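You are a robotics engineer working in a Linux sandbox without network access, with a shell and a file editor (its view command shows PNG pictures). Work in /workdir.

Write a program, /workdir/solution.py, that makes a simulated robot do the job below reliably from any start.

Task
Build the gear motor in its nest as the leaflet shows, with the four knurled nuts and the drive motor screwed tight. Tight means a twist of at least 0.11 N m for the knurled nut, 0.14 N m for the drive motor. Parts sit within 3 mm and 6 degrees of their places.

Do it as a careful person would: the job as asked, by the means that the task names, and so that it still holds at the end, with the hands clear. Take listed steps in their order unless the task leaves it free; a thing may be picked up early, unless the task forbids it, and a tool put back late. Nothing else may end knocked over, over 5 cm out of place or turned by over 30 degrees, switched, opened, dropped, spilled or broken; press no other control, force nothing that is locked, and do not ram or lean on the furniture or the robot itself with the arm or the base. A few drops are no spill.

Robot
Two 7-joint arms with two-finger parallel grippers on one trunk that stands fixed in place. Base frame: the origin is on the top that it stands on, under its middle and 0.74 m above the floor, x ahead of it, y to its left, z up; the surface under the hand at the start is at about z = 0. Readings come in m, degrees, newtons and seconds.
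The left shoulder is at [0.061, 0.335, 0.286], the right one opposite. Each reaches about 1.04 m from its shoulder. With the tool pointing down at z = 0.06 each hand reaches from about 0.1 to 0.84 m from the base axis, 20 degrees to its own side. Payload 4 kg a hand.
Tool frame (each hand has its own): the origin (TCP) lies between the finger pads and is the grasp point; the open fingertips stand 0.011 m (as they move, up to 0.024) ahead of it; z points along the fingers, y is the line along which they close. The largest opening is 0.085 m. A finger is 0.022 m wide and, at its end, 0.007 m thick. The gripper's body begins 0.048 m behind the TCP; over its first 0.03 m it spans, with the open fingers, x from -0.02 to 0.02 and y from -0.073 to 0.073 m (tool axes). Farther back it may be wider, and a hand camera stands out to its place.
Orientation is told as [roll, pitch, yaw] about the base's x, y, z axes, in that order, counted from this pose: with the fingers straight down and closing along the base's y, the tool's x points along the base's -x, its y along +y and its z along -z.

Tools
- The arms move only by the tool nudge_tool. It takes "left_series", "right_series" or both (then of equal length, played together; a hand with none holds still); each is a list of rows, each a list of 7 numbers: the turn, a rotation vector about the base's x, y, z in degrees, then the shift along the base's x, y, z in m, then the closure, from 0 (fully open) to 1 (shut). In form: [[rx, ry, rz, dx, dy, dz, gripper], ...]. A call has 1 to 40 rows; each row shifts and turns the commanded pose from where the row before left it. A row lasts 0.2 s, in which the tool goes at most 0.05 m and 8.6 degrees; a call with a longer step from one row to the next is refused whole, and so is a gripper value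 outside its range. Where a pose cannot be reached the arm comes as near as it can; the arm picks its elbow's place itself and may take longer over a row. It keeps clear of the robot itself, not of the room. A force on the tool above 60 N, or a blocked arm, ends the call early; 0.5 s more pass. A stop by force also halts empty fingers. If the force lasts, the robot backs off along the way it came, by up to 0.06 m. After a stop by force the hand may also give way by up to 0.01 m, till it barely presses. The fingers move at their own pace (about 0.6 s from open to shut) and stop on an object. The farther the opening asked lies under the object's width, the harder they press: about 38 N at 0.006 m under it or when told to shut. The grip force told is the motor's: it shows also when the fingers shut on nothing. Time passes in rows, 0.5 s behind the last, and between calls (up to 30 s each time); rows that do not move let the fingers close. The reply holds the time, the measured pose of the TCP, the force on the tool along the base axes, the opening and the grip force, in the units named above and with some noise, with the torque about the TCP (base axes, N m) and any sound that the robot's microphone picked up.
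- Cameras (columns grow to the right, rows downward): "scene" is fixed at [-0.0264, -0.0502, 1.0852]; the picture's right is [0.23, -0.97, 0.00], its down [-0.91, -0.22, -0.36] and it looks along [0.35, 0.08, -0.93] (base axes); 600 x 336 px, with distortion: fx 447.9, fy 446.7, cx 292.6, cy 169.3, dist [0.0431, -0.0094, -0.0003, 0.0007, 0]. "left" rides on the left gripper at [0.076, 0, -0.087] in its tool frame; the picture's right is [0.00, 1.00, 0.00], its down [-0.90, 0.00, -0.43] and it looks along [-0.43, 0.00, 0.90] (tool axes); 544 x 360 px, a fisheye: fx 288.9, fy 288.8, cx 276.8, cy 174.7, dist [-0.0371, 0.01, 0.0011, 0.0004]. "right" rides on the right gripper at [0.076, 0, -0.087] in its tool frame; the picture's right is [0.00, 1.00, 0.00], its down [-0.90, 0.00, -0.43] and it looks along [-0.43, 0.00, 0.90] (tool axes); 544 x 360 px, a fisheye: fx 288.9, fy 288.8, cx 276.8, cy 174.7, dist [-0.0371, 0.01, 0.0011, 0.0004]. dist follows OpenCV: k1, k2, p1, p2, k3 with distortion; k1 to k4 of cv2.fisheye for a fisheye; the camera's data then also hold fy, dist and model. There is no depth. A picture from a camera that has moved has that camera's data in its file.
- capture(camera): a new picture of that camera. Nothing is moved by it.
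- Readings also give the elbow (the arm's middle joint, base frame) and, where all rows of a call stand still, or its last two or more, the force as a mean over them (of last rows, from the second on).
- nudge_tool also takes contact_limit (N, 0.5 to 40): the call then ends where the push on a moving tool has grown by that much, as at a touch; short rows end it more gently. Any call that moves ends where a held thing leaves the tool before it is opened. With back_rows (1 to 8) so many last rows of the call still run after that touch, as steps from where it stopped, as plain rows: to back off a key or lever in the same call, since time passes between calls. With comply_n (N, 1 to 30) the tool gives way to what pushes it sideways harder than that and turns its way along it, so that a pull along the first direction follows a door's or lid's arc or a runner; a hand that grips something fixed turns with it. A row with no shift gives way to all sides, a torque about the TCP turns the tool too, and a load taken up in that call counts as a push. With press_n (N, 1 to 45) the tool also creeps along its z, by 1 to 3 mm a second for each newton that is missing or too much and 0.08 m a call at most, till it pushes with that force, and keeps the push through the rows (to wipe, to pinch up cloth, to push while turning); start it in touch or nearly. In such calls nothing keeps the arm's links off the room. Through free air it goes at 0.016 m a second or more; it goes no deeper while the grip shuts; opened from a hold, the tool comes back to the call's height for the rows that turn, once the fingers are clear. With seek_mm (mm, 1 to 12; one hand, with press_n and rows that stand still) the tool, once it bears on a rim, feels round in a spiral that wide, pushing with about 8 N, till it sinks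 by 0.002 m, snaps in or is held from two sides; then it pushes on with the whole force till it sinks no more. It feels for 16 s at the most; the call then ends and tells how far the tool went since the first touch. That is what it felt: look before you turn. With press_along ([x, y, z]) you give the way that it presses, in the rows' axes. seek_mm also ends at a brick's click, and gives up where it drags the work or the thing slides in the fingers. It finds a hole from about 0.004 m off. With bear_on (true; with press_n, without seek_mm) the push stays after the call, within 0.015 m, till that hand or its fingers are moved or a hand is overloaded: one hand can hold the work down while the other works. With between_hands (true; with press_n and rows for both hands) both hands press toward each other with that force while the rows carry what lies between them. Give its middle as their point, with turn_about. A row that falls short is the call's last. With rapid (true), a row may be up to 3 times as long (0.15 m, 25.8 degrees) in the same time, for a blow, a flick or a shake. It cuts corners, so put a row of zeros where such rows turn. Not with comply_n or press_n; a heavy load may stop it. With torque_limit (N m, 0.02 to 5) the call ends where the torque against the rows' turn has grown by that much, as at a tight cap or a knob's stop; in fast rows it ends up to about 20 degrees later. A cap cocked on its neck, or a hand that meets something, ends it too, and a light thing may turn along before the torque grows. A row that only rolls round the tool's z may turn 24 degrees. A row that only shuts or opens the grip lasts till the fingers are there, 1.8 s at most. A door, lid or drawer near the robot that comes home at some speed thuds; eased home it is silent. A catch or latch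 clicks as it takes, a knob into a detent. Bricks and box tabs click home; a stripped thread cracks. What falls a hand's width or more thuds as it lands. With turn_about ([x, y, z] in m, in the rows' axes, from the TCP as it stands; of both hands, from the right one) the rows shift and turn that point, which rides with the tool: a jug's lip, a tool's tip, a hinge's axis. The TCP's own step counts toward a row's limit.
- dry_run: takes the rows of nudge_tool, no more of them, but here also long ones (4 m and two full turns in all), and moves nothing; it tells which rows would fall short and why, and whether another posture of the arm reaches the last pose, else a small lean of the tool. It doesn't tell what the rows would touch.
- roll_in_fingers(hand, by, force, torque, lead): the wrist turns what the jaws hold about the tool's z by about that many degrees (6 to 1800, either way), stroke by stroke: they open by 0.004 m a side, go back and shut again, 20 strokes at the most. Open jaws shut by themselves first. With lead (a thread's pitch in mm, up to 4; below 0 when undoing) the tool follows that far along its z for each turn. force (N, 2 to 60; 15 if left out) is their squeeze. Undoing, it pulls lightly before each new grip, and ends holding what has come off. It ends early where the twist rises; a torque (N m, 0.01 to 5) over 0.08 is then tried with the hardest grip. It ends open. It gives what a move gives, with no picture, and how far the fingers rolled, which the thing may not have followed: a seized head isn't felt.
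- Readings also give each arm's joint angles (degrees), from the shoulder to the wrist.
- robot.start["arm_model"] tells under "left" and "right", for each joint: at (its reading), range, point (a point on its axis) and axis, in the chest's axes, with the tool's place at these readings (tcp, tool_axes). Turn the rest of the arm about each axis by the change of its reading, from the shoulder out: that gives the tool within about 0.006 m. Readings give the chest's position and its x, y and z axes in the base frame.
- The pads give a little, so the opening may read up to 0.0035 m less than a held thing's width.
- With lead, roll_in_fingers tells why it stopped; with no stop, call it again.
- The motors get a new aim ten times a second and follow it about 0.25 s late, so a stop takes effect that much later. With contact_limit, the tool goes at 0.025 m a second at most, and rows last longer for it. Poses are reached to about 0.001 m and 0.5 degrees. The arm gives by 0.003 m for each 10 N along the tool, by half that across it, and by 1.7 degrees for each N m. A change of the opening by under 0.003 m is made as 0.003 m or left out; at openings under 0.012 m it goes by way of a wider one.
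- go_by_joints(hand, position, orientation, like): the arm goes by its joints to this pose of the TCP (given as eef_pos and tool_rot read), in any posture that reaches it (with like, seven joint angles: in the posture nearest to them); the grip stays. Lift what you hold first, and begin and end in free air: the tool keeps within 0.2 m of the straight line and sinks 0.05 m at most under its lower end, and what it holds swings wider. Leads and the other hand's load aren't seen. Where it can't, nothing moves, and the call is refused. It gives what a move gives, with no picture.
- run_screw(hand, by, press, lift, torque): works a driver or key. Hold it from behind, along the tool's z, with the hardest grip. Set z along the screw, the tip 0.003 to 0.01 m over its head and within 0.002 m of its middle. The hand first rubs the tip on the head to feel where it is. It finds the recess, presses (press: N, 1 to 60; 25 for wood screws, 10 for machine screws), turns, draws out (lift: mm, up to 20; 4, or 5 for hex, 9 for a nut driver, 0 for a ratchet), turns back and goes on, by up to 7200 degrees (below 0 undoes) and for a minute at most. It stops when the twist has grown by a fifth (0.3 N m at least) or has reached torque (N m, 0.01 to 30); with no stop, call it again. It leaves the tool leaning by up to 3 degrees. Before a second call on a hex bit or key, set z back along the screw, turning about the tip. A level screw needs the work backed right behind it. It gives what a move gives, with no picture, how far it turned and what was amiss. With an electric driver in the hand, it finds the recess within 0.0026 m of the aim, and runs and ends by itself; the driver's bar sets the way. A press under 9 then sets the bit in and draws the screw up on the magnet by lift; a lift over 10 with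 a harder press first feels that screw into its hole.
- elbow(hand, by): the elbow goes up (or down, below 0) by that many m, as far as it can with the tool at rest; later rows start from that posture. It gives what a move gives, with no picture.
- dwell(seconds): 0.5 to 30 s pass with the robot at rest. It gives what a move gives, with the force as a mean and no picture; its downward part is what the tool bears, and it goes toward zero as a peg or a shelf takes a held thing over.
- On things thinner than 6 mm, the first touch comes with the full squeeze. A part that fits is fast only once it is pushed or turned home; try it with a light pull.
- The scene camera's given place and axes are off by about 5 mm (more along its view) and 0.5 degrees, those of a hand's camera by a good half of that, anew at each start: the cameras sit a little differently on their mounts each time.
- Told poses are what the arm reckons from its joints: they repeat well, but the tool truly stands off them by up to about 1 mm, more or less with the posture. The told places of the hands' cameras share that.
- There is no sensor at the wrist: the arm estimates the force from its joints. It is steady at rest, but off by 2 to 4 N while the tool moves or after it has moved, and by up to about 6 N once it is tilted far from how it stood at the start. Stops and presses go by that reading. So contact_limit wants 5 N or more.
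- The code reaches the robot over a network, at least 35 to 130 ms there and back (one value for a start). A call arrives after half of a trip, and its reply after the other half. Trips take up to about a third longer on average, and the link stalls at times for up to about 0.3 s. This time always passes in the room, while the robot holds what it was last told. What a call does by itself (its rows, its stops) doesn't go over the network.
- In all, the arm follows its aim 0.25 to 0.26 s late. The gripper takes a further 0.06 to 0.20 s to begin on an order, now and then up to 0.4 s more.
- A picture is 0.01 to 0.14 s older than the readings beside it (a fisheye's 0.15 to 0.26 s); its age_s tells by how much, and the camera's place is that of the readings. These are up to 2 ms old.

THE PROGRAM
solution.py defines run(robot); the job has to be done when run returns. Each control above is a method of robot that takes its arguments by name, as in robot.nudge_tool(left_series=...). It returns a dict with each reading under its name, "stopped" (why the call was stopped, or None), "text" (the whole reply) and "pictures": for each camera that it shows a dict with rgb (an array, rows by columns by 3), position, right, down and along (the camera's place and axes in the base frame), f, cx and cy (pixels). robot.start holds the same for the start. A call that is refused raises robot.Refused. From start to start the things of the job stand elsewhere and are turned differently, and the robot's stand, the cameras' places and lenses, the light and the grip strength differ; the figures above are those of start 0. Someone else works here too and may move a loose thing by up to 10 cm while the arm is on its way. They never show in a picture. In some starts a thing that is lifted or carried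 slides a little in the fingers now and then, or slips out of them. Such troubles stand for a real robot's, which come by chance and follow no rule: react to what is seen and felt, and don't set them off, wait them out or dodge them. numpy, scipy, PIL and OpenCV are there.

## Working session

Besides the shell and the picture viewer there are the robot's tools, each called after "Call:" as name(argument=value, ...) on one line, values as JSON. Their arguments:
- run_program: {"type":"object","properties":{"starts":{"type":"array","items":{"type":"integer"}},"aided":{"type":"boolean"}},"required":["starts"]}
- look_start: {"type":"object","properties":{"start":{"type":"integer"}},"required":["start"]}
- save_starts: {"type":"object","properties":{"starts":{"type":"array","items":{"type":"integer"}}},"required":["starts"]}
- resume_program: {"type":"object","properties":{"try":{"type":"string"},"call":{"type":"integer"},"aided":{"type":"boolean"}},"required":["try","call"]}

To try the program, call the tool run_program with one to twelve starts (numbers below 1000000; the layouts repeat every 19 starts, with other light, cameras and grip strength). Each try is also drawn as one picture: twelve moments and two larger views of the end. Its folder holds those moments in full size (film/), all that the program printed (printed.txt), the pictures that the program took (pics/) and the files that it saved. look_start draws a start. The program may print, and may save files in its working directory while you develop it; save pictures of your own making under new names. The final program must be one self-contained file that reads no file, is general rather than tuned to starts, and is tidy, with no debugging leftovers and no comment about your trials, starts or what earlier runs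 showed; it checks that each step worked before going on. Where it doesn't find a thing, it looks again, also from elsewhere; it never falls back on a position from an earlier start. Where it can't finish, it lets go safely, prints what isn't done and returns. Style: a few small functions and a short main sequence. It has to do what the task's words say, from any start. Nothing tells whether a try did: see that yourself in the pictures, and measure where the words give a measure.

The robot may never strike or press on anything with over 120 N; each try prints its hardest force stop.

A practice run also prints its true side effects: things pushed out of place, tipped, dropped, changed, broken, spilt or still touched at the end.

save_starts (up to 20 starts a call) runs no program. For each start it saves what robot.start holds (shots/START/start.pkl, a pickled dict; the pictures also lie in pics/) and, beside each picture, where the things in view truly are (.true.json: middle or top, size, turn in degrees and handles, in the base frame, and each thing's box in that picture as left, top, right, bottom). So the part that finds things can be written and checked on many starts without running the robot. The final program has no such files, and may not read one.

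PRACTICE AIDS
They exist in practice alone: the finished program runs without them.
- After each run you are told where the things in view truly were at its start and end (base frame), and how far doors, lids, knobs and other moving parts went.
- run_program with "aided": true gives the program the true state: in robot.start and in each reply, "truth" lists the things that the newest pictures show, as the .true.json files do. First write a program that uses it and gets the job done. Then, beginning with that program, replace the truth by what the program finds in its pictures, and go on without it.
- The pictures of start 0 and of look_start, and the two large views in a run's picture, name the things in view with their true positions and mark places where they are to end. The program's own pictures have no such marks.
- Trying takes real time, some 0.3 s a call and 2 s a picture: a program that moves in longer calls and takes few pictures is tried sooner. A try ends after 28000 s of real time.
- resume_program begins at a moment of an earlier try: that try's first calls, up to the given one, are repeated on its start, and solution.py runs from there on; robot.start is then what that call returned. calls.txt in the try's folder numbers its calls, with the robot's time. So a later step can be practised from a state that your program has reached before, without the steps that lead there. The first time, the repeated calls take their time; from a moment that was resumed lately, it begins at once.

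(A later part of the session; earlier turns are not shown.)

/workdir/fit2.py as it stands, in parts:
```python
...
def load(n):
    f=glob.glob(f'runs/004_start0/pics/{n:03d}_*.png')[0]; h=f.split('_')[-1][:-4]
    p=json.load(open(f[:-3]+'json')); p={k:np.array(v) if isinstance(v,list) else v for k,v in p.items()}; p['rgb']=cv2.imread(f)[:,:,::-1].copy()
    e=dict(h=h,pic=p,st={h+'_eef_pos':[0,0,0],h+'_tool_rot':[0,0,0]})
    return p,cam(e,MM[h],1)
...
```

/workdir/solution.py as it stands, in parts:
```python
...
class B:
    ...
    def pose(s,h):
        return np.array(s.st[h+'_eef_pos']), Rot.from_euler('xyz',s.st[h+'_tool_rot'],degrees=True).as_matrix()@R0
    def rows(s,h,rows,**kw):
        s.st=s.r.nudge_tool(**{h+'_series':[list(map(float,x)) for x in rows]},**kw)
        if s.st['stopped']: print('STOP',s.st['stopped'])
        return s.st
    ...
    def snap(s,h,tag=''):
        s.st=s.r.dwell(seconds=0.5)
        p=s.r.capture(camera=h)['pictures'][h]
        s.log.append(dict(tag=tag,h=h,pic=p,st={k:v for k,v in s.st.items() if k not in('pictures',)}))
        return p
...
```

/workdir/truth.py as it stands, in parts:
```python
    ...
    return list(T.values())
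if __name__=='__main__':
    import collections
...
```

Call:
run_program(starts=[0])

```text
start 0: the program ran to its end; ended at 107 s after 50 calls; force stops 0; side effects: none; picture: runs/007_start0/film.png
truly, at the start (base frame, m): output flange middle [0.24, 0.224, 0.036], turned -173.0 degrees; bronze bush middle [0.384, 0.192, 0.009], turned 31.0 degrees; output carrier middle [0.249, 0.065, 0.027], turned -43.0 degrees; black carrier middle [0.4, -0.215, 0.049], turned -92.0 degrees; brass planet gear middle [0.378, 0.245, 0.005], turned 144.0 degrees; brass planet gear middle [0.32, -0.141, 0.005], turned 169.0 degrees; brass planet gear middle [0.25, 0.136, 0.005], turned -12.0 degrees; white planet gear middle [0.38, 0.078, 0.005], turned -46.0 degrees; white planet gear middle [0.353, -0.272, 0.005], turned 84.0 degrees; white planet gear middle [0.188, -0.28, 0.005], turned -100.0 degrees; grey ring gear middle [0.305, 0.426, 0.012], turned -25.0 degrees; black ring gear middle [0.247, -0.348, 0.008], turned -36.0 degrees; motor plate middle [0.505, -0.27, 0.006], turned -43.0 degrees; knurled nut middle [0.36, -0.456, 0.007], turned -91.0 degrees; knurled nut middle [0.415, -0.09, 0.007], turned -4.0 degrees; knurled nut middle [0.182, -0.158, 0.007], turned -150.0 degrees
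truly, at the end (base frame, m): output flange middle [0.24, 0.224, 0.036], turned -173.0 degrees; bronze bush middle [0.384, 0.192, 0.009], turned 31.0 degrees; output carrier middle [0.249, 0.065, 0.027], turned -43.0 degrees; black carrier middle [0.4, -0.215, 0.049], turned -92.0 degrees; brass planet gear middle [0.378, 0.245, 0.005], turned 144.0 degrees; brass planet gear middle [0.32, -0.141, 0.005], turned 169.0 degrees; brass planet gear middle [0.25, 0.136, 0.005], turned -12.0 degrees; white planet gear middle [0.38, 0.078, 0.005], turned -46.0 degrees; white planet gear middle [0.353, -0.272, 0.005], turned 84.0 degrees; white planet gear middle [0.188, -0.28, 0.005], turned -100.0 degrees; grey ring gear middle [0.305, 0.426, 0.012], turned -25.0 degrees; black ring gear middle [0.247, -0.348, 0.008], turned -36.0 degrees; motor plate middle [0.505, -0.27, 0.006], turned -43.0 degrees; knurled nut middle [0.36, -0.456, 0.007], turned -91.0 degrees; knurled nut middle [0.415, -0.09, 0.007], turned -4.0 degrees; knurled nut middle [0.182, -0.158, 0.007], turned -150.0 degrees
0 [-0.52 -1.09 -0.66][0.1 0.2 0.2] [0.18 0.41 0.34][-0.3 -0.1 -0.4] [ 0.18  0.01 -0.16][ 0.3 -0.  -0. ] [-0.42 -0.09 -0.26][-0.1  0.   0.3]  | [-0.22  0.01 -3.66] [0.  0.  0.3]
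1 [-0.27 -1.12  0.1 ][-0.2  0.1  0.1] [ 0.43 -0.02 -0.4 ][0.2 0.3 0.2] [-0.37 -0.12 -0.  ][ 0.  -0.3 -0. ] [0.13 0.18 0.4 ][ 0.   0.  -0.2]  | [-0.07 -0.02 -3.6 ] [ 0.   0.  -0.2]
2 [ 0.12 -1.34 -0.59][-0.1 -0.  -0.2] [ 0.32  0.86 -0.09][0.3 0.2 0.3] [-0.68 -0.24  0.01][-0.3 -0.  -0.2] [ 0.12  0.06 -0.49][ 0.2 -0.1 -0.2]  | [-0.08 -0.24 -3.99] [ 0.2 -0.1 -0.2]
3 [ 0.14 -0.84 -1.33][ 0.1 -0.1  0.2] [ 0.54 -0.14  0.27][-0.2  0.1 -0.3] [-0.16  0.36  0.27][-0.1  0.1  0. ] [ 0.14 -0.54 -0.03][0.  0.  0.2]  | [-0.16 -0.64 -3.83] [0.  0.  0.2]
4 [ 0.27 -1.63 -1.01][-0.2  0.3  0.3] [ 0.57  0.27 -0.71][-0.1 -0.2 -0.3] [ 0.37  0.37 -0.11][ 0.4 -0.  -0.2] [-0.13 -0.33  0.39][-0.1 -0.2  0.3]  | [-0.43 -0.43 -3.01] [-0.1 -0.2  0.3]
5 [ 1.09 -1.95 -0.67][-0.2  0.1 -0. ] [-0.11  0.15  0.13][ 0.  0. -0.] [ 0.29 -0.35 -0.47][-0.1 -0.   0.2] [-0.01  0.35 -0.07][0.3 0.  0.1]  | [ 0.29  0.55 -3.27] [ 0.3 -0.1  0.1]
6 [ 1.24 -0.97 -2.  ][0.  0.1 0.1] [-0.16 -0.37 -0.1 ][0.  0.  0.1] [0.44 0.23 0.8 ][0.  0.  0.1] [-0.46  0.03 -0.7 ][0.  0.1 0.1]  | [-0.26 -0.17 -4.3 ] [0.  0.  0.1]
7 [ 1.34 -1.93 -2.46][-0.  -0.1 -0. ] [0.54 0.27 0.04][-0.1  0.2 -0. ] [0.04 0.17 0.44][-0.1  0.2  0.2] [-0.06 -0.03  0.24][ 0.1 -0.3 -0.2]  | [-0.36 -0.13 -3.66] [ 0.1 -0.3 -0.2]
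```

```bash
cd /workdir; cat > core.py <<'E'
import numpy as np
import cv2
from scipy.spatial.transform import Rotation

MM = 1e-3


def wrap(angle, period=360.0):
    return (angle + period / 2) % period - period / 2


def pose(position=(0, 0, 0), yaw=0.0, turn=(0, 0, 0)):
    """4x4 pose: a rotation vector (degrees) in its own axes, then a yaw, then a shift."""
    T = np.eye(4)
    T[:3, :3] = (Rotation.from_rotvec([0, 0, yaw], degrees=True) * Rotation.from_rotvec(turn, degrees=True)).as_matrix()
    T[:3, 3] = position
    return T


def raised(T, dz):
    return pose((0, 0, dz)) @ T


def yaw_of(T):
    return np.degrees(np.arctan2(-T[0, 1], T[1, 1]))


def apply(T, points):
    return np.asarray(points) @ T[:3, :3].T + T[:3, 3]


def difference(goal, now):
    """Turn (degrees) and shift that lead from one pose to another, as in a row."""
    turn = Rotation.from_matrix(goal[:3, :3] @ now[:3, :3].T).as_rotvec(degrees=True)
    return np.r_[turn, goal[:3, 3] - now[:3, 3]]


inv = np.linalg.inv


# outlines: rows of (x, y, z, nx, ny, nz, polarity)
def circle(r, z=0.0, at=(0, 0), n=32, sign=0):
    t = np.arange(n) * 2 * np.pi / n
    c, s, o = np.cos(t), np.sin(t), np.ones(n)
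    return np.c_[(at[0] + r * c) * MM, (at[1] + r * s) * MM, z * o * MM, c, s, 0 * o, sign * o]


def square(half, z=0.0, n=10, sign=0, span=0.8):
    side = np.array([[half * MM, u * half * MM, z * MM, 1, 0, 0, sign] for u in np.linspace(-span, span, n)])
    return np.vstack([moved(side, pose(yaw=a)) for a in (0, 90, 180, 270)])


def moved(outline, T):
    return np.c_[apply(T, outline[:, :3]), outline[:, 3:6] @ T[:3, :3].T, outline[:, 6]]


NOMINAL_MOUNT = pose((-0.076, 0, 0.087), turn=(0, -25.5, 0)) @ np.array([[0, 1, 0, 0], [1, 0, 0, 0], [0, 0, -1, 0], [0, 0, 0, 1.0]])


class View:
    def __init__(self, picture, arm):
        self.arm, self.hand, self.width = arm, arm.pose, arm.width
        self.focal = np.array([picture['f'], picture['fy']])
        self.centre = np.array([picture['cx'], picture['cy']])
        self.dist = np.array(picture['dist'])
        self.raw = picture['rgb']
        self.rgb = cv2.GaussianBlur(self.raw.astype(np.float32), (0, 0), 0.8)

    @property
    def camera(self):
        return self.hand @ self.arm.mount

    def project(self, points):
        q = apply(inv(self.camera), points)
        r = np.maximum(np.hypot(q[..., 0], q[..., 1]), 1e-9)
        angle = np.arctan2(r, q[..., 2])
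        bent = angle * np.polyval([*self.dist[::-1], 1], np.minimum(angle, 1.3) ** 2)
        return q[..., :2] * (bent / r)[..., None] * self.focal + self.centre

    def sample(self, uv, image=None):
        uv = uv.astype(np.float32)
        return cv2.remap(self.rgb if image is None else image, uv[..., 0], uv[..., 1], cv2.INTER_CUBIC)

    def edges(self, outline, reach):
        uv = self.project(outline[:, :3])
        along = self.project(outline[:, :3] + 1e-4 * np.cross(outline[:, 3:6], [0, 0, 1])) - uv
        along /= np.linalg.norm(along, axis=1, keepdims=True) + 1e-12
        across = along[:, ::-1] * [1, -1]
        across *= np.sign(((self.project(outline[:, :3] + 1e-4 * outline[:, 3:6]) - uv) * across).sum(1))[:, None]
        steps = np.arange(-reach - 1, reach + 1.01, 0.25)
        line = uv[:, None] + steps[:, None] * across[:, None]
        profile = sum(self.sample(line + k * along[:, None]) for k in (-0.7, 0, 0.7)) / 3
        change = profile[:, 4:] - profile[:, :-4]
        slope = np.linalg.norm(change, axis=2) * (change.sum(2) * outline[:, 6:7] >= 0)
        i, k = slope[:, 2:-2].argmax(1) + 2, np.arange(len(uv))
        before, peak, after = slope[k, i - 2], slope[k, i], slope[k, i + 2]
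        offset = steps[i + 2] + np.clip(0.25 * (before - after) / np.minimum(before - 2 * peak + after, -1e-6), -0.5, 0.5)
        weight = (peak >= np.maximum(before, after)) * np.clip((peak - 3) / 10, 0, 1)
        return uv + offset[:, None] * across, across, weight


def solve(views, place, sigma, reaches):
    """Robust edge fit. place(x) gives the outline for the unknowns x, whose prior spread is sigma."""
    sigma = np.array(sigma, float)
    x = np.zeros(len(sigma))
    for reach in reaches:
        found = [v.edges(place(x * sigma), reach) for v in views]

        def misfit(x):
            points = place(x * sigma)[:, :3]
            return np.concatenate([((v.project(points) - q) * n).sum(1) for v, (q, n, _) in zip(views, found)])
        strength = np.concatenate([f[2] for f in found])
        for _ in range(4):
            r = misfit(x)
            J = np.stack([(misfit(x + d) - r) / 1e-3 for d in 1e-3 * np.eye(len(x))], 1)
            w = strength / (1 + (r / (0.3 * reach)) ** 2)
            x -= np.linalg.solve(J.T @ (w[:, None] * J) + np.eye(len(x)), J.T @ (w * r) + x)
    r = misfit(x)
    place(x * sigma)
    return x * sigma, float(np.mean((strength > 0.1) & (abs(r) < 0.8)))


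def fit(views, outline, guess, sigma=(3, 3, 1, 0, 0, 3), reaches=(4, 2.5, 1.5, 1.5)):
    def shifted(x):
        return guess @ pose(x[:3] * MM, x[5], (x[3], x[4], 0))
    x, quality = solve(views, lambda x: moved(outline, shifted(x)), sigma, reaches)
    return shifted(x), quality


def tip_length(width):
    return np.sqrt(0.0575 ** 2 - (width / 2 - 0.0057) ** 2) - 0.0335


class Arm:
    def __init__(self, robot, side, state):
        self.robot, self.side, self.state = robot, side, state
        self.shoulder = np.array([0.06, 0.33 if side == 'left' else -0.33])
        self.mount = NOMINAL_MOUNT
        self.closure = 0.0

    @property
    def pose(self):
        T = pose(self.state[self.side + '_eef_pos'])
        T[:3, :3] = Rotation.from_euler('xyz', self.state[self.side + '_tool_rot'], degrees=True).as_matrix()
        return T

    @property
    def width(self):
        return self.state[self.side + '_width']

    @property
    def force(self):
        return np.array(self.state[self.side + '_ft_force'])

    def call(self, tool, **arguments):
        reply = getattr(self.robot, tool)(**arguments)
        self.state.update(reply)
        return reply

    def play(self, steps, **options):
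        rows = [[*map(float, step), self.closure] for step in steps]
        for i in range(0, len(rows), 40):
            stopped = self.call('nudge_tool', **{self.side + '_series': rows[i:i + 40]}, **options)['stopped']
            if stopped:
                return stopped

    def go(self, *goals, step=0.03, **options):
        steps, now = [], self.pose
        for goal in goals:
            d = difference(goal, now)
            n = int(max(np.linalg.norm(d[:3]) / 8, np.linalg.norm(d[3:]) / step)) + 1
            steps, now = steps + [d / n] * n, goal
        return self.play(steps, **options)

    def settle(self, goal, within=0.15, tries=12):
        for i in range(tries):
            d = difference(goal, self.pose)
            if np.linalg.norm(d[3:5]) < within * MM and abs(d[5]) < 0.5 * MM and abs(d[:3]).max() < 0.3:
                break
            d[:3] *= abs(d[:3]) > 0.15
            self.play([d * 0.7])
        return i

    def bearing(self, point):
        return np.degrees(np.arctan2(*(point[:2] - self.shoulder)[::-1]))

    def twist(self, T):
        return wrap(yaw_of(T) - self.bearing(T[:3, 3]) - 180)

    def travel(self, goal, height=0.16):
        now = self.pose
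        ends = []
        for T in (now, goal):
            lean = Rotation.from_matrix((pose(yaw=-yaw_of(T)) @ T)[:3, :3]).as_rotvec(degrees=True)
            ends.append(np.r_[np.linalg.norm(T[:2, 3] - self.shoulder), self.bearing(T[:3, 3]), max(T[2, 3], height), self.twist(T), lean])
        change = ends[1] - ends[0]
        n = int(max(abs(change[0]) / 0.03, abs(change[1]) / 3.5, abs(change[2]) / 0.03, abs(change[1] + change[3]) / 7.5)) + 1
        way = []
        for r, a, z, twist, *lean in np.linspace(*ends, n + 1):
            way.append(pose((*(self.shoulder + r * np.array([np.cos(np.radians(a)), np.sin(np.radians(a))])), z), a + twist + 180, lean))
        return self.go(*way, goal, step=0.048)

    def open_to(self, width):
        self.closure = float(np.clip(1 - width / 0.085, 0, 1))
        self.play([np.zeros(6)])

    def look(self):
        self.call('dwell', seconds=0.5)
        return View(self.robot.capture(camera=self.side)['pictures'][self.side], self)
E
cat > dev.py <<'E'

# ---- development helpers
import pickle
np.set_printoptions(suppress=True, precision=2, linewidth=200)
LOG = []
def note(tag, views, outline=None, T=None):
    for v in views:
        LOG.append(dict(tag=tag, raw=v.raw, hand=v.hand, mount=v.arm.mount, width=v.width, side=v.arm.side, outline=outline, T=T))
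def dump():
    pickle.dump(LOG, open('log.pkl', 'wb'))
def show(T):
    return f'{T[:3,3]*1000} yaw {yaw_of(T):.2f} tilt {np.degrees(T[:2,2])}'
E
cat > exp1.py <<'E'
CORNERS=[(a*22,b*22) for a in (1,-1) for b in (1,-1)]
HOLES=np.vstack([circle(2.3,0,c,12,1) for c in CORNERS])
NEST=np.vstack([square(39.1,sign=-1),square(28.5),circle(7.8,-3.7,n=48,sign=1)])
PINS=[(13*np.cos(a),13*np.sin(a)) for a in np.radians([0,120,240])]
# outline (origin at top face), top height, width, tips below top, symmetry
K={'output flange':(np.vstack([square(28),circle(8,sign=1)]),15,56,9,90),
'bronze bush':(np.vstack([circle(11),circle(4.2,sign=1,n=20)]),18,22,3.5,0),
'output carrier':(circle(19,n=48),43.5,38,6,0),
'brass planet gear':(np.vstack([circle(8),circle(2,sign=1,n=16)]),10,16,4,0),
'white planet gear':(np.vstack([circle(8),circle(2,sign=1,n=16)]),10,16,4,0),
'grey ring gear':(np.vstack([square(28),circle(21.7),HOLES]),23,56,16,90),
'black ring gear':(np.vstack([square(28),circle(21.7),HOLES]),16,56,12,90),
'motor plate':(np.vstack([square(28),circle(8.4,1.7,sign=1),HOLES]),9,56,7,90),
'knurled nut':(np.vstack([circle(7.3),circle(2,sign=1,n=16)]),14,15,10,0),
'black carrier':(circle(19,n=48),51,38,3.5,0),
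}
def calibrate(arm,nest):
    views=[]
    base=arm.bearing(nest[:3,3])+180
    for tw,z,dx in ((-120,0.13,0),(-60,0.2,0.07),(0,0.12,0),(60,0.2,0),(120,0.13,0.05)):
        arm.travel(pose((nest[0,3],nest[1,3],z),base+tw)@pose((dx,0,0)),0.12); views.append(arm.look())
    rim=nest@pose((0.0335,0,0),90)
    arm.open_to(0.008)
    T=pose(rim[:3,3]+[0,0,0.03],180); arm.travel(T,0.12)
    arm.play([[0,0,0,0,0,-0.002]]*8,contact_limit=5)
    z=arm.pose[2,3]-tip_length(arm.width)
    arm.go(raised(T,0.08)); arm.open_to(0.085)
    guess=nest.copy(); guess[2,3]=z
    def place(x):
        arm.mount=pose(x[:3]*MM)@NOMINAL_MOUNT@pose(turn=x[3:6])
        return moved(NEST,guess@pose((x[6]*MM,x[7]*MM,0),x[8]))
    x,q=solve(views,place,[3,3,3,.4,.4,.4,5,5,3],(9,6,4,2,1.5,1.5))
    arm.nest=guess@pose((x[6]*MM,x[7]*MM,0),x[8])
    print('calib',arm.side,list(np.round(x,3)),z,q); note('calib',views,NEST,arm.nest)
def pick(arm,name,xy,yaw,gyaw):
    outline,top,w,below,sym=K[name]
    T=pose((*xy,top*MM),yaw)
    G=pose((*xy,0.15),gyaw)
    arm.open_to(0.085)
    arm.travel(G@pose((0.076,0,0)),0.15); v1=arm.look()
    T,q1=fit([v1],outline,T,(3,3,0,0,0,3 if sym else 0))
    if sym: gyaw+=wrap(yaw_of(T)-gyaw,sym)
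    hov=max(top*MM+0.045,0.095 if 'flange' in name else 0)
    arm.travel(pose((*T[:2,3],hov),gyaw),0.15); v2=arm.look()
    T,q=fit([v1,v2],outline,T,(3,3,2,0,0,3 if sym else 0)); note('pre '+name,[v1,v2],outline,T)
    if sym: gyaw+=wrap(yaw_of(T)-gyaw,sym)
    G=pose(T[:3,3]+[0,0,tip_length(w*MM)-below*MM],gyaw)
    arm.open_to(w*MM+0.010)
    arm.go(raised(G,0.003),step=0.015); n=arm.settle(G,0.3)
    arm.open_to(w*MM-0.007)
    held=inv(arm.pose)@T
    print('pick',name,show(T),q1,q,'n',n,'w',arm.width,arm.state[arm.side+'_finger_force'],arm.force)
    held=pose((held[0,3],0,held[2,3]),np.round(yaw_of(held)/90)*90 if sym else yaw_of(held),Rotation.from_matrix(arm.pose[:3,:3].T).as_rotvec(degrees=True)*0)
    arm.go(raised(G,0.04),step=0.01); v=arm.look()
    vis=outline[(abs(moved(outline,held)[:,1])<w*MM/2*0.8)|(abs(moved(outline,held)[:,0])>0.016)]
    M,q=fit([v],vis,v.hand@held,(2,2,0,0,0,2 if sym else 0)); note('held '+name,[v],vis,M)
    print('   held',show(held),'| seen',show(inv(v.hand)@M),q)
    arm.held=held; arm.vis=vis; arm.w=w*MM
    return held
def insert(arm,seat,entry,depth,gyaw,limit=8):
    """seat: pose of the part's top face when home. entry: height above home where contact can first occur"""
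    seat=pose(seat[:3,3],gyaw+yaw_of(arm.held))
    G=seat@inv(arm.held)
    arm.travel(raised(G,entry+0.006),max(0.16,G[2,3]+entry+0.02))
    v=arm.look(); note('over',[v],arm.vis,v.hand@arm.held)
    n=arm.settle(raised(G,entry+0.002))
    print('   entry',n,difference(G,arm.pose)*[1,1,1,1e3,1e3,1e3],arm.force)
    k=int((entry+0.002-depth)/0.002)+1
    s=arm.play([[0,0,0,0,0,-(arm.pose[2,3]-G[2,3]-depth)/k]]*k,contact_limit=limit)
    print('   end',difference(G,arm.pose)*[1,1,1,1e3,1e3,1e3],arm.force,s and s[:60])
    return G
def release(arm):
    arm.open_to(arm.w+0.006); arm.play([[0,0,0,0,0,0.02]]*4); arm.open_to(0.085)
    v=arm.look(); note('after',[v])
def truth(robot,name,i=0):
    t=[t for t in robot.start['truth'] if t['name']==name][i]
    return t['centre'][:2],t['yaw']
def ready(arm,p):
    sg=1 if arm.side=='right' else -1
    b=arm.bearing(np.array(p))
    arm.call('go_by_joints',hand=arm.side,position=list(p),orientation=[0,0,float(wrap(b+180))],like=[float(sg*b),20,0,100,0,60,0])
def park(arm):
    p=np.array([0.36,np.sign(arm.shoulder[1])*0.4,0.25]); arm.travel(pose(p,arm.bearing(p)+180),0.2)
E
cat core.py dev.py exp1.py > solution.py; cat >> solution.py <<'E'
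def run(robot):
  try:
    state=dict(robot.start); L=Arm(robot,'left',state); R=Arm(robot,'right',state)
    print(type(robot.start['truth']), str(robot.start['truth'])[:300])
    ready(R,(0.36,-0.4,0.3)); ready(L,(0.36,0.4,0.3))
    nest=pose((0.34,0,0.037))
    calibrate(R,nest); park(R); calibrate(L,nest)
    N=L.nest
    pick(L,'bronze bush',(0.384,0.192),0,180)
    L.go(raised(L.pose,-0.04),step=0.01); L.open_to(0.04)
    pick(L,'output carrier',(0.249,0.065),0,90)
  finally: dump()
E
```

```text
(no output)
```

```bash
cd /workdir; cat core.py dev.py exp1.py > solution.py; cat >> solution.py <<'E'
def run(robot):
  try:
    state=dict(robot.start); L=Arm(robot,'left',state); R=Arm(robot,'right',state)
    ready(R,(0.36,-0.4,0.3)); ready(L,(0.36,0.4,0.3))
    nest=pose((0.34,0,0.037))
    calibrate(L,nest); park(L); calibrate(R,nest)
    up=lambda a,z: raised(a.nest,(z-4)*MM)
    pick(R,'output flange',(0.24,0.224),7,277)
    insert(R,up(R,15),0.004,-0.001,270); release(R)
    v=R.look(); T,q=fit([v],K['output flange'][0],up(R,15)); print('flange',show(T),q, show(R.nest))
    R.travel(pose((0.34-0.076,0,0.15),180)); v2=R.look(); T,q=fit([v,v2],K['output flange'][0],up(R,15)); print('flange',show(T),q); note('fl',[v,v2],K['output flange'][0],T)
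    park(R)
    pick(L,'bronze bush',(0.384,0.192),0,90)
    insert(L,up(L,18.5),0.015,-0.001,90); release(L)
    pick(L,'output carrier',(0.249,0.065),0,90)
    insert(L,up(L,22),0.036,-0.001,90); release(L)
    for y in (90,180,135):
        L.travel(pose((0.34,0,0.125),y)); note('oc',[L.look()])
    L.travel(pose((0.34,0,0.135),135)@pose((0.076,0,0)),0.135); note('oc',[L.look()])
  finally: dump()
E
cat > viewlog.py <<'E'
import sys,pickle
from core import *
class A: pass
def views(run):
    out=[]
    for e in pickle.load(open(f'runs/{run}/log.pkl','rb')):
        a=A(); a.pose=e['hand']; a.width=e['width']; a.mount=e['mount']; a.side=e['side']
        v=View(dict(rgb=e['raw'],f=288.9,fy=288.8,cx=276.8,cy=174.7,dist=[-0.0371,0.01,0.0011,0.0004]),a); v.e=e; v.tag=e['tag']; out.append(v)
    return out
def tile(v,outline=None,T=None,S=300,centre=None,half=None,label=''):
    if outline is not None:
        uv=v.project(moved(outline,T)[:,:3]); m=uv.mean(0); s=max(np.ptp(uv,axis=0))*0.5+14
    else: uv=[]; m=np.array([274,185]); s=100
    if centre is not None: m=v.project(np.array(centre))
    if half: s=half
    k=S/2/s; A=np.array([[k,0,S/2-k*m[0]],[0,k,S/2-k*m[1]]])
    im=cv2.warpAffine(v.raw[:,:,::-1],A,(S,S),flags=cv2.INTER_CUBIC); im=(255*(im/255.)**0.75).astype(np.uint8)
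    for u in uv: cv2.circle(im,tuple(int(round(c*8)) for c in A@[*u,1]),6,(255,0,255),-1,cv2.LINE_AA,3)
    cv2.putText(im,label or v.tag,(2,12),0,0.42,(0,255,255),1)
    return im
def sheet(T,cols=6,out='v/a.png'):
    T=list(T)
    while len(T)%cols: T.append(T[0]*0)
    cv2.imwrite(out,np.vstack([np.hstack(T[i:i+cols]) for i in range(0,len(T),cols)]))
if __name__=='__main__':
    V=views(sys.argv[1]); idx=list(range(len(V)))
    print(len(V))
    if len(sys.argv)>2: idx=eval(sys.argv[2],dict(V=V,idx=idx))
    S=int(sys.argv[3]) if len(sys.argv)>3 else 260
    sheet([tile(V[i],V[i].e['outline'],V[i].e['T'],S,label=f'{i} {V[i].tag}') for i in idx],1600//S)
E
```

```text
(no output)
```

Call:
run_program(starts=[0])

```text
start 0: the program ran to its end; ended at 217 s after 169 calls; force stops 0; side effects: none; picture: runs/008_start0/film.png
truly, at the start (base frame, m): output flange middle [0.24, 0.224, 0.036], turned -173.0 degrees; bronze bush middle [0.384, 0.192, 0.009], turned 31.0 degrees; output carrier middle [0.249, 0.065, 0.027], turned -43.0 degrees; black carrier middle [0.4, -0.215, 0.049], turned -92.0 degrees; brass planet gear middle [0.378, 0.245, 0.005], turned 144.0 degrees; brass planet gear middle [0.32, -0.141, 0.005], turned 169.0 degrees; brass planet gear middle [0.25, 0.136, 0.005], turned -12.0 degrees; white planet gear middle [0.38, 0.078, 0.005], turned -46.0 degrees; white planet gear middle [0.353, -0.272, 0.005], turned 84.0 degrees; white planet gear middle [0.188, -0.28, 0.005], turned -100.0 degrees; grey ring gear middle [0.305, 0.426, 0.012], turned -25.0 degrees; black ring gear middle [0.247, -0.348, 0.008], turned -36.0 degrees; motor plate middle [0.505, -0.27, 0.006], turned -43.0 degrees; knurled nut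 middle [0.36, -0.456, 0.007], turned -91.0 degrees; knurled nut middle [0.415, -0.09, 0.007], turned -4.0 degrees; knurled nut middle [0.182, -0.158, 0.007], turned -150.0 degrees
truly, at the end (base frame, m): output flange middle [0.339, 0.0, 0.068], turned -180.0 degrees; bronze bush middle [0.34, 0.0, 0.053], turned 30.0 degrees; output carrier middle [0.34, -0.001, 0.051], turned -43.0 degrees; black carrier middle [0.4, -0.215, 0.049], turned -92.0 degrees; brass planet gear middle [0.378, 0.245, 0.005], turned 144.0 degrees; brass planet gear middle [0.32, -0.141, 0.005], turned 169.0 degrees; brass planet gear middle [0.25, 0.136, 0.005], turned -12.0 degrees; white planet gear middle [0.38, 0.078, 0.005], turned -46.0 degrees; white planet gear middle [0.353, -0.272, 0.005], turned 84.0 degrees; white planet gear middle [0.188, -0.28, 0.005], turned -100.0 degrees; grey ring gear middle [0.305, 0.426, 0.012], turned -25.0 degrees; black ring gear middle [0.247, -0.348, 0.008], turned -36.0 degrees; motor plate middle [0.505, -0.27, 0.006], turned -43.0 degrees; knurled nut middle [0.36, -0.456, 0.007], turned -91.0 degrees; knurled nut middle [0.415, -0.09, 0.007], turned -4.0 degrees; knurled nut middle [0.182, -0.158, 0.007], turned -150.0 degrees
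calib left [np.float64(0.843), np.float64(1.811), np.float64(-1.531), np.float64(0.192), np.float64(0.062), np.float64(-0.162), np.float64(0.259), np.float64(0.342), np.float64(0.198)] 0.03753836062206369 0.9609375
calib right [np.float64(-0.998), np.float64(0.61), np.float64(0.09), np.float64(0.113), np.float64(0.363), np.float64(-0.185), np.float64(-0.234), np.float64(-0.345), np.float64(0.193)] 0.03701956854720034 0.978125
pick output flange [239.81 223.95  17.66] yaw 7.04 tilt [0. 0.] 1.0 0.9444444444444444 n 11 w 0.056 37.1 [0.2 0.3 1.8]
   held [  0.78   0.   -10.73] yaw 90.00 tilt [0. 0.] | seen [  1.25  -0.2  -10.73] yaw 90.42 tilt [-0.  0.] 0.6666666666666666
   entry 8 [-0.1  -0.1  -0.   -0.13  0.03 -5.55] [-0.5 -0.1 -1.4]
   end [-0.1  -0.   -0.    0.17 -0.27 -1.75] [-0.5  0.6  2.4] None
flange [339.64  -0.53  49.03] yaw 0.08 tilt [0. 0.] 0.7222222222222222 [339.77  -0.34  37.02] yaw 0.19 tilt [0. 0.]
flange [339.95  -0.43  49.31] yaw 0.21 tilt [0. 0.] 0.7569444444444444
pick bronze bush [383.96 192.2   19.4 ] yaw -0.00 tilt [0. 0.] 0.8653846153846154 0.9038461538461539 n 3 w 0.022 37.2 [-0.7  1.5  1.1]
   held [  0.4   0.  -20.1] yaw -90.00 tilt [ 0. -0.] | seen [  0.84   0.26 -20.1 ] yaw -90.00 tilt [ 0. -0.] 0.8947368421052632
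   entry 11 [  0.     0.1    0.    -0.34   0.34 -16.96] [-0.7  0.7 -1.1]
   end [  0.     0.1    0.    -0.24   0.54 -14.06] [-0.8  0.9  0. ] stopped in row 5 (left hand): the force on the tool changed 
pick output carrier [248.99  65.95  43.15] yaw -0.00 tilt [0. 0.] 0.5416666666666666 0.5208333333333334 n 3 w 0.0369 29.4 [-2.9 -0.3  0.2]
   held [ -0.09   0.   -16.45] yaw -90.00 tilt [ 0. -0.] | seen [  0.15   0.03 -16.45] yaw -90.00 tilt [-0.  0.] 0.4666666666666667
   entry 4 [ -0.3    0.     0.1   -0.04   0.03 -37.81] [-0.9 -0.5  0. ]
   end [ -0.3    0.     0.1   -0.24   0.53 -12.01] [-0.2  0.5  0.6] stopped in row 17 (left hand): the force on the tool changed
```

```bash
cd /workdir; python3 viewlog.py 008_start0 "idx[8:]" 260
```

```text
31
```

View /workdir/v/a.png

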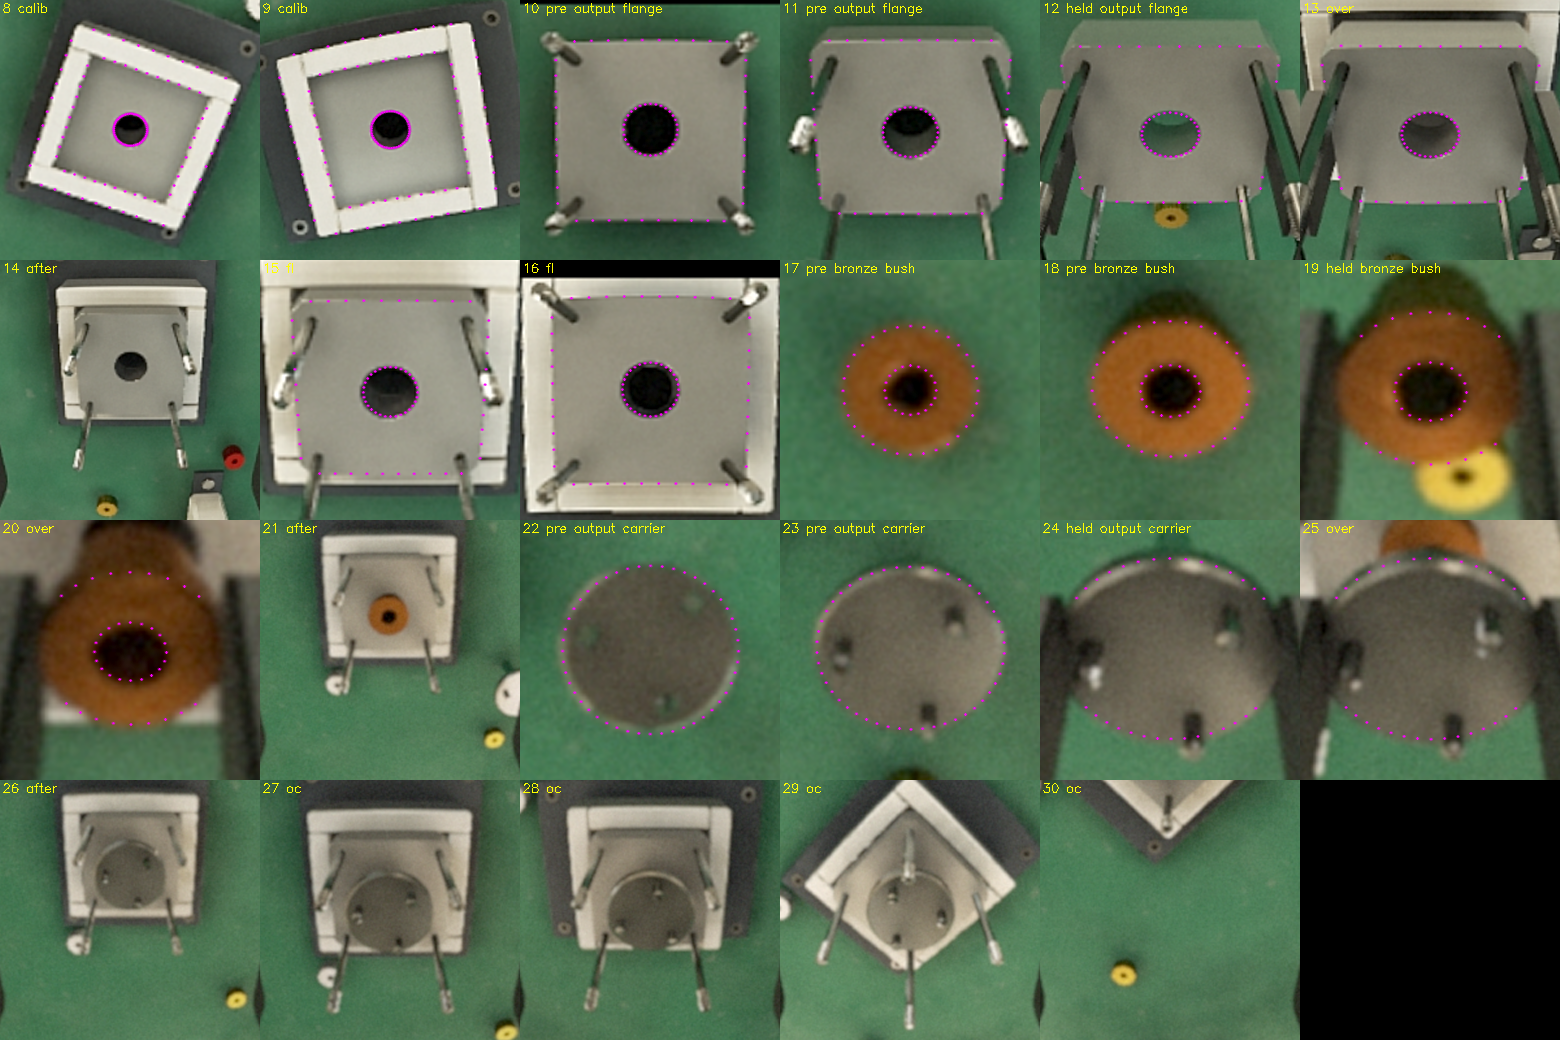

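```bash
cd /workdir; cat > t1.py <<'E'
from viewlog import *
np.set_printoptions(suppress=True, precision=2, linewidth=200)
V=views('008_start0')
def pin_scores(v,T,r=1.75):
    # polar strip: angle x height, following the pins' axes and silhouettes
    ang=np.radians(np.arange(0,360,0.5)); z=np.arange(1.5,9.1,0.75)
    P=np.stack(np.broadcast_arrays(13*np.cos(ang)[:,None],13*np.sin(ang)[:,None],z[None]),-1)*MM+T[:3,3]
    side=np.cross(P-v.camera[:3,3],[0,0,1]); side/=np.linalg.norm(side,axis=-1,keepdims=True)
    at=lambda s: v.sample(v.project(P+s*MM*side))
    edge=lambda s: np.linalg.norm(at(s+0.4)-at(s-0.4),axis=-1)
    e=np.sqrt(edge(r)*edge(-r)).mean(1)
    bg=(at(3.2)+at(-3.2))/2
    d=sum(np.sqrt(np.linalg.norm(at(s)-bg,axis=-1)) for s in (-1.4,-0.7,0,0.7,1.4)).mean(1)/5-np.sqrt(np.linalg.norm(at(3.2)-at(-3.2),axis=-1)).mean(1)
    dark=sum(np.minimum(at(2.8).sum(-1),at(-2.8).sum(-1))-at(s).sum(-1) for s in (-1.2,-0.6,0,0.6,1.2))/5
    return [s.reshape(3,-1).sum(0) for s in (e,d,dark.mean(1))]
from scipy.ndimage import gaussian_filter1d as gf
for i in (22,23,24,25,26,27,28,29):
    v=V[i]; T=v.e['T']
    if T is None: T=pose((0.34026,0.00034,0.0375+0.030)); 
    if i==26:
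        T,q=fit(V[26:30],circle(19,n=48),T,(0.1,0.1,3,0,0,0)); print(T[:3,3],q); TT=T
    if i>26: T=TT
    print(i,[gf(s,3,mode='wrap').argmax()*0.5 for s in pin_scores(v,T)])
E
python3 t1.py
cat > t2.py <<'E'
from viewlog import *
import pickle
np.set_printoptions(suppress=True, precision=2, linewidth=200)
L=pickle.load(open('runs/005_start0/log.pkl','rb'))
V8=views('008_start0')
for h,zz,sl in (('left',37.54,slice(0,5)),('right',37.02,slice(5,10))):
  arm=A(); arm.width=0.085; V=[]
  for e in L:
    if e['h']==h and e['tag'][0] in 'nd':
        arm.pose=pose(e['st'][h+'_eef_pos']); arm.pose[:3,:3]=Rotation.from_euler('xyz',e['st'][h+'_tool_rot'],degrees=True).as_matrix()
        V.append(View(e['pic'],arm))
  for v in V8[sl]: v.arm=arm
  for nm,NEST in (('all',np.vstack([square(39.1,sign=-1),square(28.5),circle(7.8,-3.7,n=48,sign=1)])),('hole',circle(7.8,-3.7,n=48,sign=1)),('outer',square(39.1,sign=-1))):
   for vn,vs in (('18',V),('5',V8[sl]),('23',V+V8[sl])):
    guess=pose((0.34,0,zz*MM))
    def place(x):
        arm.mount=pose(x[:3]*MM)@NOMINAL_MOUNT@pose(turn=x[3:6])
        return moved(NEST,guess@pose((x[6]*MM,x[7]*MM,0),x[8]))
    x,q=solve(vs,place,[3,3,3,.4,.4,.4,5,5,3],(9,6,4,2,1.5,1.5))
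    v=vs[0]; 
    print(h,nm,vn,x,round(q,2),v.project(apply(v.hand,[[0,0,-0.025],[-0.076,0,-0.13],[0,0.0427,-0.011]])).ravel())
E
python3 t2.py
```

```text
22 [np.float64(109.5), np.float64(108.0), np.float64(8.5)]
23 [np.float64(106.5), np.float64(108.0), np.float64(108.0)]
24 [np.float64(108.0), np.float64(105.5), np.float64(105.5)]
25 [np.float64(107.0), np.float64(105.5), np.float64(107.0)]
[0.34 0.   0.07] 0.4739583333333333
26 [np.float64(110.5), np.float64(110.0), np.float64(100.0)]
27 [np.float64(109.5), np.float64(111.0), np.float64(108.5)]
28 [np.float64(109.5), np.float64(108.5), np.float64(38.5)]
29 [np.float64(110.0), np.float64(107.5), np.float64(108.5)]
left all 18 [ 1.56  1.89 -1.58  0.42  0.01 -0.06  0.43  0.5   0.07] 0.91 [272.58 219.53 274.27  47.07 370.3  235.67]
left all 5 [ 0.84  1.8  -1.54  0.19  0.06 -0.17  0.26  0.34  0.21] 0.97 [272.44 219.62 274.39  46.89 369.79 235.98]
left all 23 [ 1.35  1.91 -1.64  0.35  0.01 -0.07  0.4   0.47  0.08] 0.91 [272.55 219.62 274.28  46.99 370.21 235.81]
left hole 18 [ 1.02  1.86 -1.6   0.25  0.03 -0.04  0.43  0.47  5.54] 1.0 [272.59 219.67 274.21  46.95 370.08 235.83]
left hole 5 [ 0.33  2.   -1.35  0.09  0.02 -0.16  0.26  0.31  6.6 ] 0.99 [272.25 219.81 274.3   47.08 369.26 236.18]
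left hole 23 [ 0.99  1.87 -1.53  0.25  0.03 -0.03  0.4   0.44  4.56] 0.99 [272.58 219.67 274.17  47.01 370.02 235.8 ]
left outer 18 [ 2.11  1.86 -1.68  0.53  0.03 -0.09  0.45  0.48  0.12] 0.94 [272.52 219.24 274.31  46.92 370.53 235.42]
left outer 5 [ 1.05  1.97 -1.83  0.23 -0.   -0.09  0.27  0.32  0.12] 0.99 [272.45 219.78 274.28  46.79 370.09 236.07]
left outer 23 [ 1.94  1.93 -1.8   0.47  0.01 -0.11  0.42  0.44  0.12] 0.95 [272.45 219.36 274.33  46.82 370.46 235.6 ]
right all 18 [-0.16  1.37 -0.38  0.33  0.16 -0.12 -0.11 -0.1   0.09] 0.92 [272.97 220.69 274.44  48.88 369.22 236.74]
right all 5 [-0.99  0.61  0.09  0.12  0.36 -0.18 -0.23 -0.35  0.2 ] 0.98 [273.54 220.51 274.67  48.91 369.11 236.56]
right all 23 [-0.32  1.3  -0.36  0.28  0.18 -0.14 -0.13 -0.16  0.12] 0.93 [273.03 220.71 274.52  48.86 369.19 236.8 ]
right hole 18 [-0.37  1.31 -0.54  0.25  0.18 -0.11 -0.08 -0.14 -4.24] 1.0 [273.02 220.86 274.42  48.77 369.27 236.92]
right hole 5 [-0.96  0.75 -0.33  0.1   0.32 -0.18 -0.19 -0.36 -0.  ] 1.0 [273.43 220.89 274.66  48.8  369.27 237.01]
right hole 23 [-0.42  1.27 -0.55  0.23  0.18 -0.13 -0.1  -0.18 -3.68] 0.99 [273.06 220.88 274.5   48.75 369.29 236.99]
right outer 18 [ 0.47  1.45  0.41  0.58  0.14 -0.11 -0.11 -0.13  0.06] 0.94 [272.89 219.89 274.38  49.29 368.95 235.75]
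right outer 5 [-1.12  0.8   0.48  0.12  0.28 -0.11 -0.27 -0.36  0.07] 0.97 [273.62 220.31 274.66  49.12 368.93 236.21]
right outer 23 [ 0.13  1.44  0.29  0.46  0.14 -0.14 -0.13 -0.18  0.09] 0.94 [272.93 220.02 274.5   49.14 368.9  235.99]
```

```bash
cd /workdir; python3 - <<'E'
s=open('exp1.py').read()
s=s.replace("(np.vstack([square(28),circle(8,sign=1)]),15,56,9,90)","(np.vstack([square(28),circle(8,sign=1)]),16,56,9,90)")
s=s.replace("'black carrier':","'motor':(circle(14.5,n=48),100,29,22,0),\n'black carrier':")
s=s.replace("((-120,0.13,0),(-60,0.2,0.07),(0,0.12,0),(60,0.2,0),(120,0.13,0.05))","((-135,0.07,0),(-90,0.18,0.07),(-45,0.07,0),(0,0.18,0),(45,0.07,0),(90,0.18,0.07),(135,0.07,0),(135,0.18,0))")
s=s.replace("list(np.round(x,3))","np.round(x,3).tolist()")
s=s.replace("""    arm.go(raised(G,0.003),step=0.015); n=arm.settle(G,0.3)
""","""    if top<30:
        arm.go(pose((*G[:2,3],tip_length(arm.width)+0.004),gyaw),step=0.015)
        arm.play([[0,0,0,0,0,-0.002]]*5,contact_limit=5)
        zt=arm.pose[2,3]-tip_length(arm.width); print('   table',zt*1000,'vision',T[2,3]*1000-top)
        G[2,3]+=zt+top*MM-T[2,3]; T[2,3]=zt+top*MM
    else: arm.go(raised(G,0.003),step=0.015)
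    n=arm.settle(G,0.4)
""")
s=s.replace("arm.held=held;","arm.held=inv(v.hand)@M if top<30 and not sym else held;")
s+='''
from scipy.ndimage import gaussian_filter1d
def pin_yaw(views,T):
    ang=np.radians(np.arange(0,360,0.25)); z=np.arange(1.5,9.1,0.75)
    P=np.stack(np.broadcast_arrays(13*np.cos(ang)[:,None],13*np.sin(ang)[:,None],z[None]),-1)*MM+T[:3,3]
    tot=0;each=[]
    for v in views:
        side=np.cross(P-v.camera[:3,3],[0,0,1]); side/=np.linalg.norm(side,axis=-1,keepdims=True)
        at=lambda s: v.sample(v.project(P+s*MM*side))
        edge=lambda s: np.linalg.norm(at(s+0.4)-at(s-0.4),axis=-1)
        e=gaussian_filter1d(np.sqrt(edge(1.75)*edge(-1.75)).mean(1).reshape(3,-1).sum(0),6,mode='wrap'); tot=tot+e; each.append(e.argmax()/4)
    print('   pins',each,tot.argmax()/4)
    return tot.argmax()/4
def see_pins(arm,z):
    N=arm.nest; views=[]; b=arm.bearing(N[:3,3])+180
    for tw in (-120,-40,40,120):
        arm.travel(pose((*N[:2,3],0.125),b+tw),0.125); views.append(arm.look())
    T,q=fit(views,circle(19,n=48),raised(N,(z-4)*MM),(0.3,0.3,2,0,0,0)); print('   disc',show(T),q)
    a=pin_yaw(views,T); T=pose(T[:3,3],a)
    note('pins',views,np.vstack([circle(19)]+[circle(1.75,h,p,8) for p in PINS for h in (0,9)]),T)
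    return T
def planet_yaw(arm,p):
    best=[]
    for y in range(0,360,5):
        G=pose(p,y)
        if abs(arm.twist(G))>100: continue
        S=abs(apply(inv(G)@arm.nest,[[a*MM,b*MM,0] for a,b in CORNERS])[:,:2])*1000
        best.append((min(np.linalg.norm(np.maximum(S-e,0),axis=1).min() for e in ([11,19],[8,24]))-2,y))
    print('   clearance',max(best)); return max(best)[1]
def push(arm,z,force,yaw,xy=None):
    arm.open_to(0.0); G=pose((*(arm.nest[:2,3] if xy is None else xy),arm.nest[2,3]+(z-4)*MM+tip_length(0)),yaw)
    arm.travel(raised(G,0.06)); arm.go(raised(G,0.02)); arm.play([[0,0,0,0,0,-0.002]]*12,contact_limit=6)
    print('   push touch',(arm.pose[2,3]-G[2,3])*1000)
    for f in force:
        arm.play([np.zeros(6)]*8,press_n=f); print('   press',f,(arm.pose[2,3]-G[2,3])*1000,arm.force,arm.state.get('sound'),[k for k in arm.state if 'heard' in k or 'sound' in k])
    arm.go(raised(G,0.08))
'''
open('exp1.py','w').write(s)
E
cat core.py dev.py exp1.py > solution.py; cat >> solution.py <<'E'
def run(robot):
  try:
    state=dict(robot.start); L=Arm(robot,'left',state); R=Arm(robot,'right',state)
    ready(R,(0.36,-0.4,0.3)); ready(L,(0.36,0.4,0.3))
    nest=pose((0.34,0,0.037))
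    calibrate(L,nest); park(L); calibrate(R,nest)
    up=lambda a,z: raised(a.nest,(z-4)*MM)
    pick(R,'output flange',(0.24,0.224),7,277)
    insert(R,up(R,16),0.004,-0.002,270); release(R)
    park(R)
    pick(L,'bronze bush',(0.384,0.192),0,90)
    insert(L,up(L,20),0.015,-0.001,90,15); release(L)
    push(L,20,(10,20,30,40,45),90)
    pick(L,'output carrier',(0.249,0.065),0,90)
    insert(L,up(L,24),0.036,-0.001,90); release(L)
    C=see_pins(L,24)
    for k,xy in enumerate([(0.378,0.245),(0.25,0.136)]):
        pick(L,'brass planet gear',xy,0,180 if k==0 else 90)
        p=apply(C,[PINS[k][0]*MM,PINS[k][1]*MM,0.01])
        insert(L,pose(p),0.010,0.0045,planet_yaw(L,p)); release(L)
  finally: dump()
E
```

```text
(no output)
```

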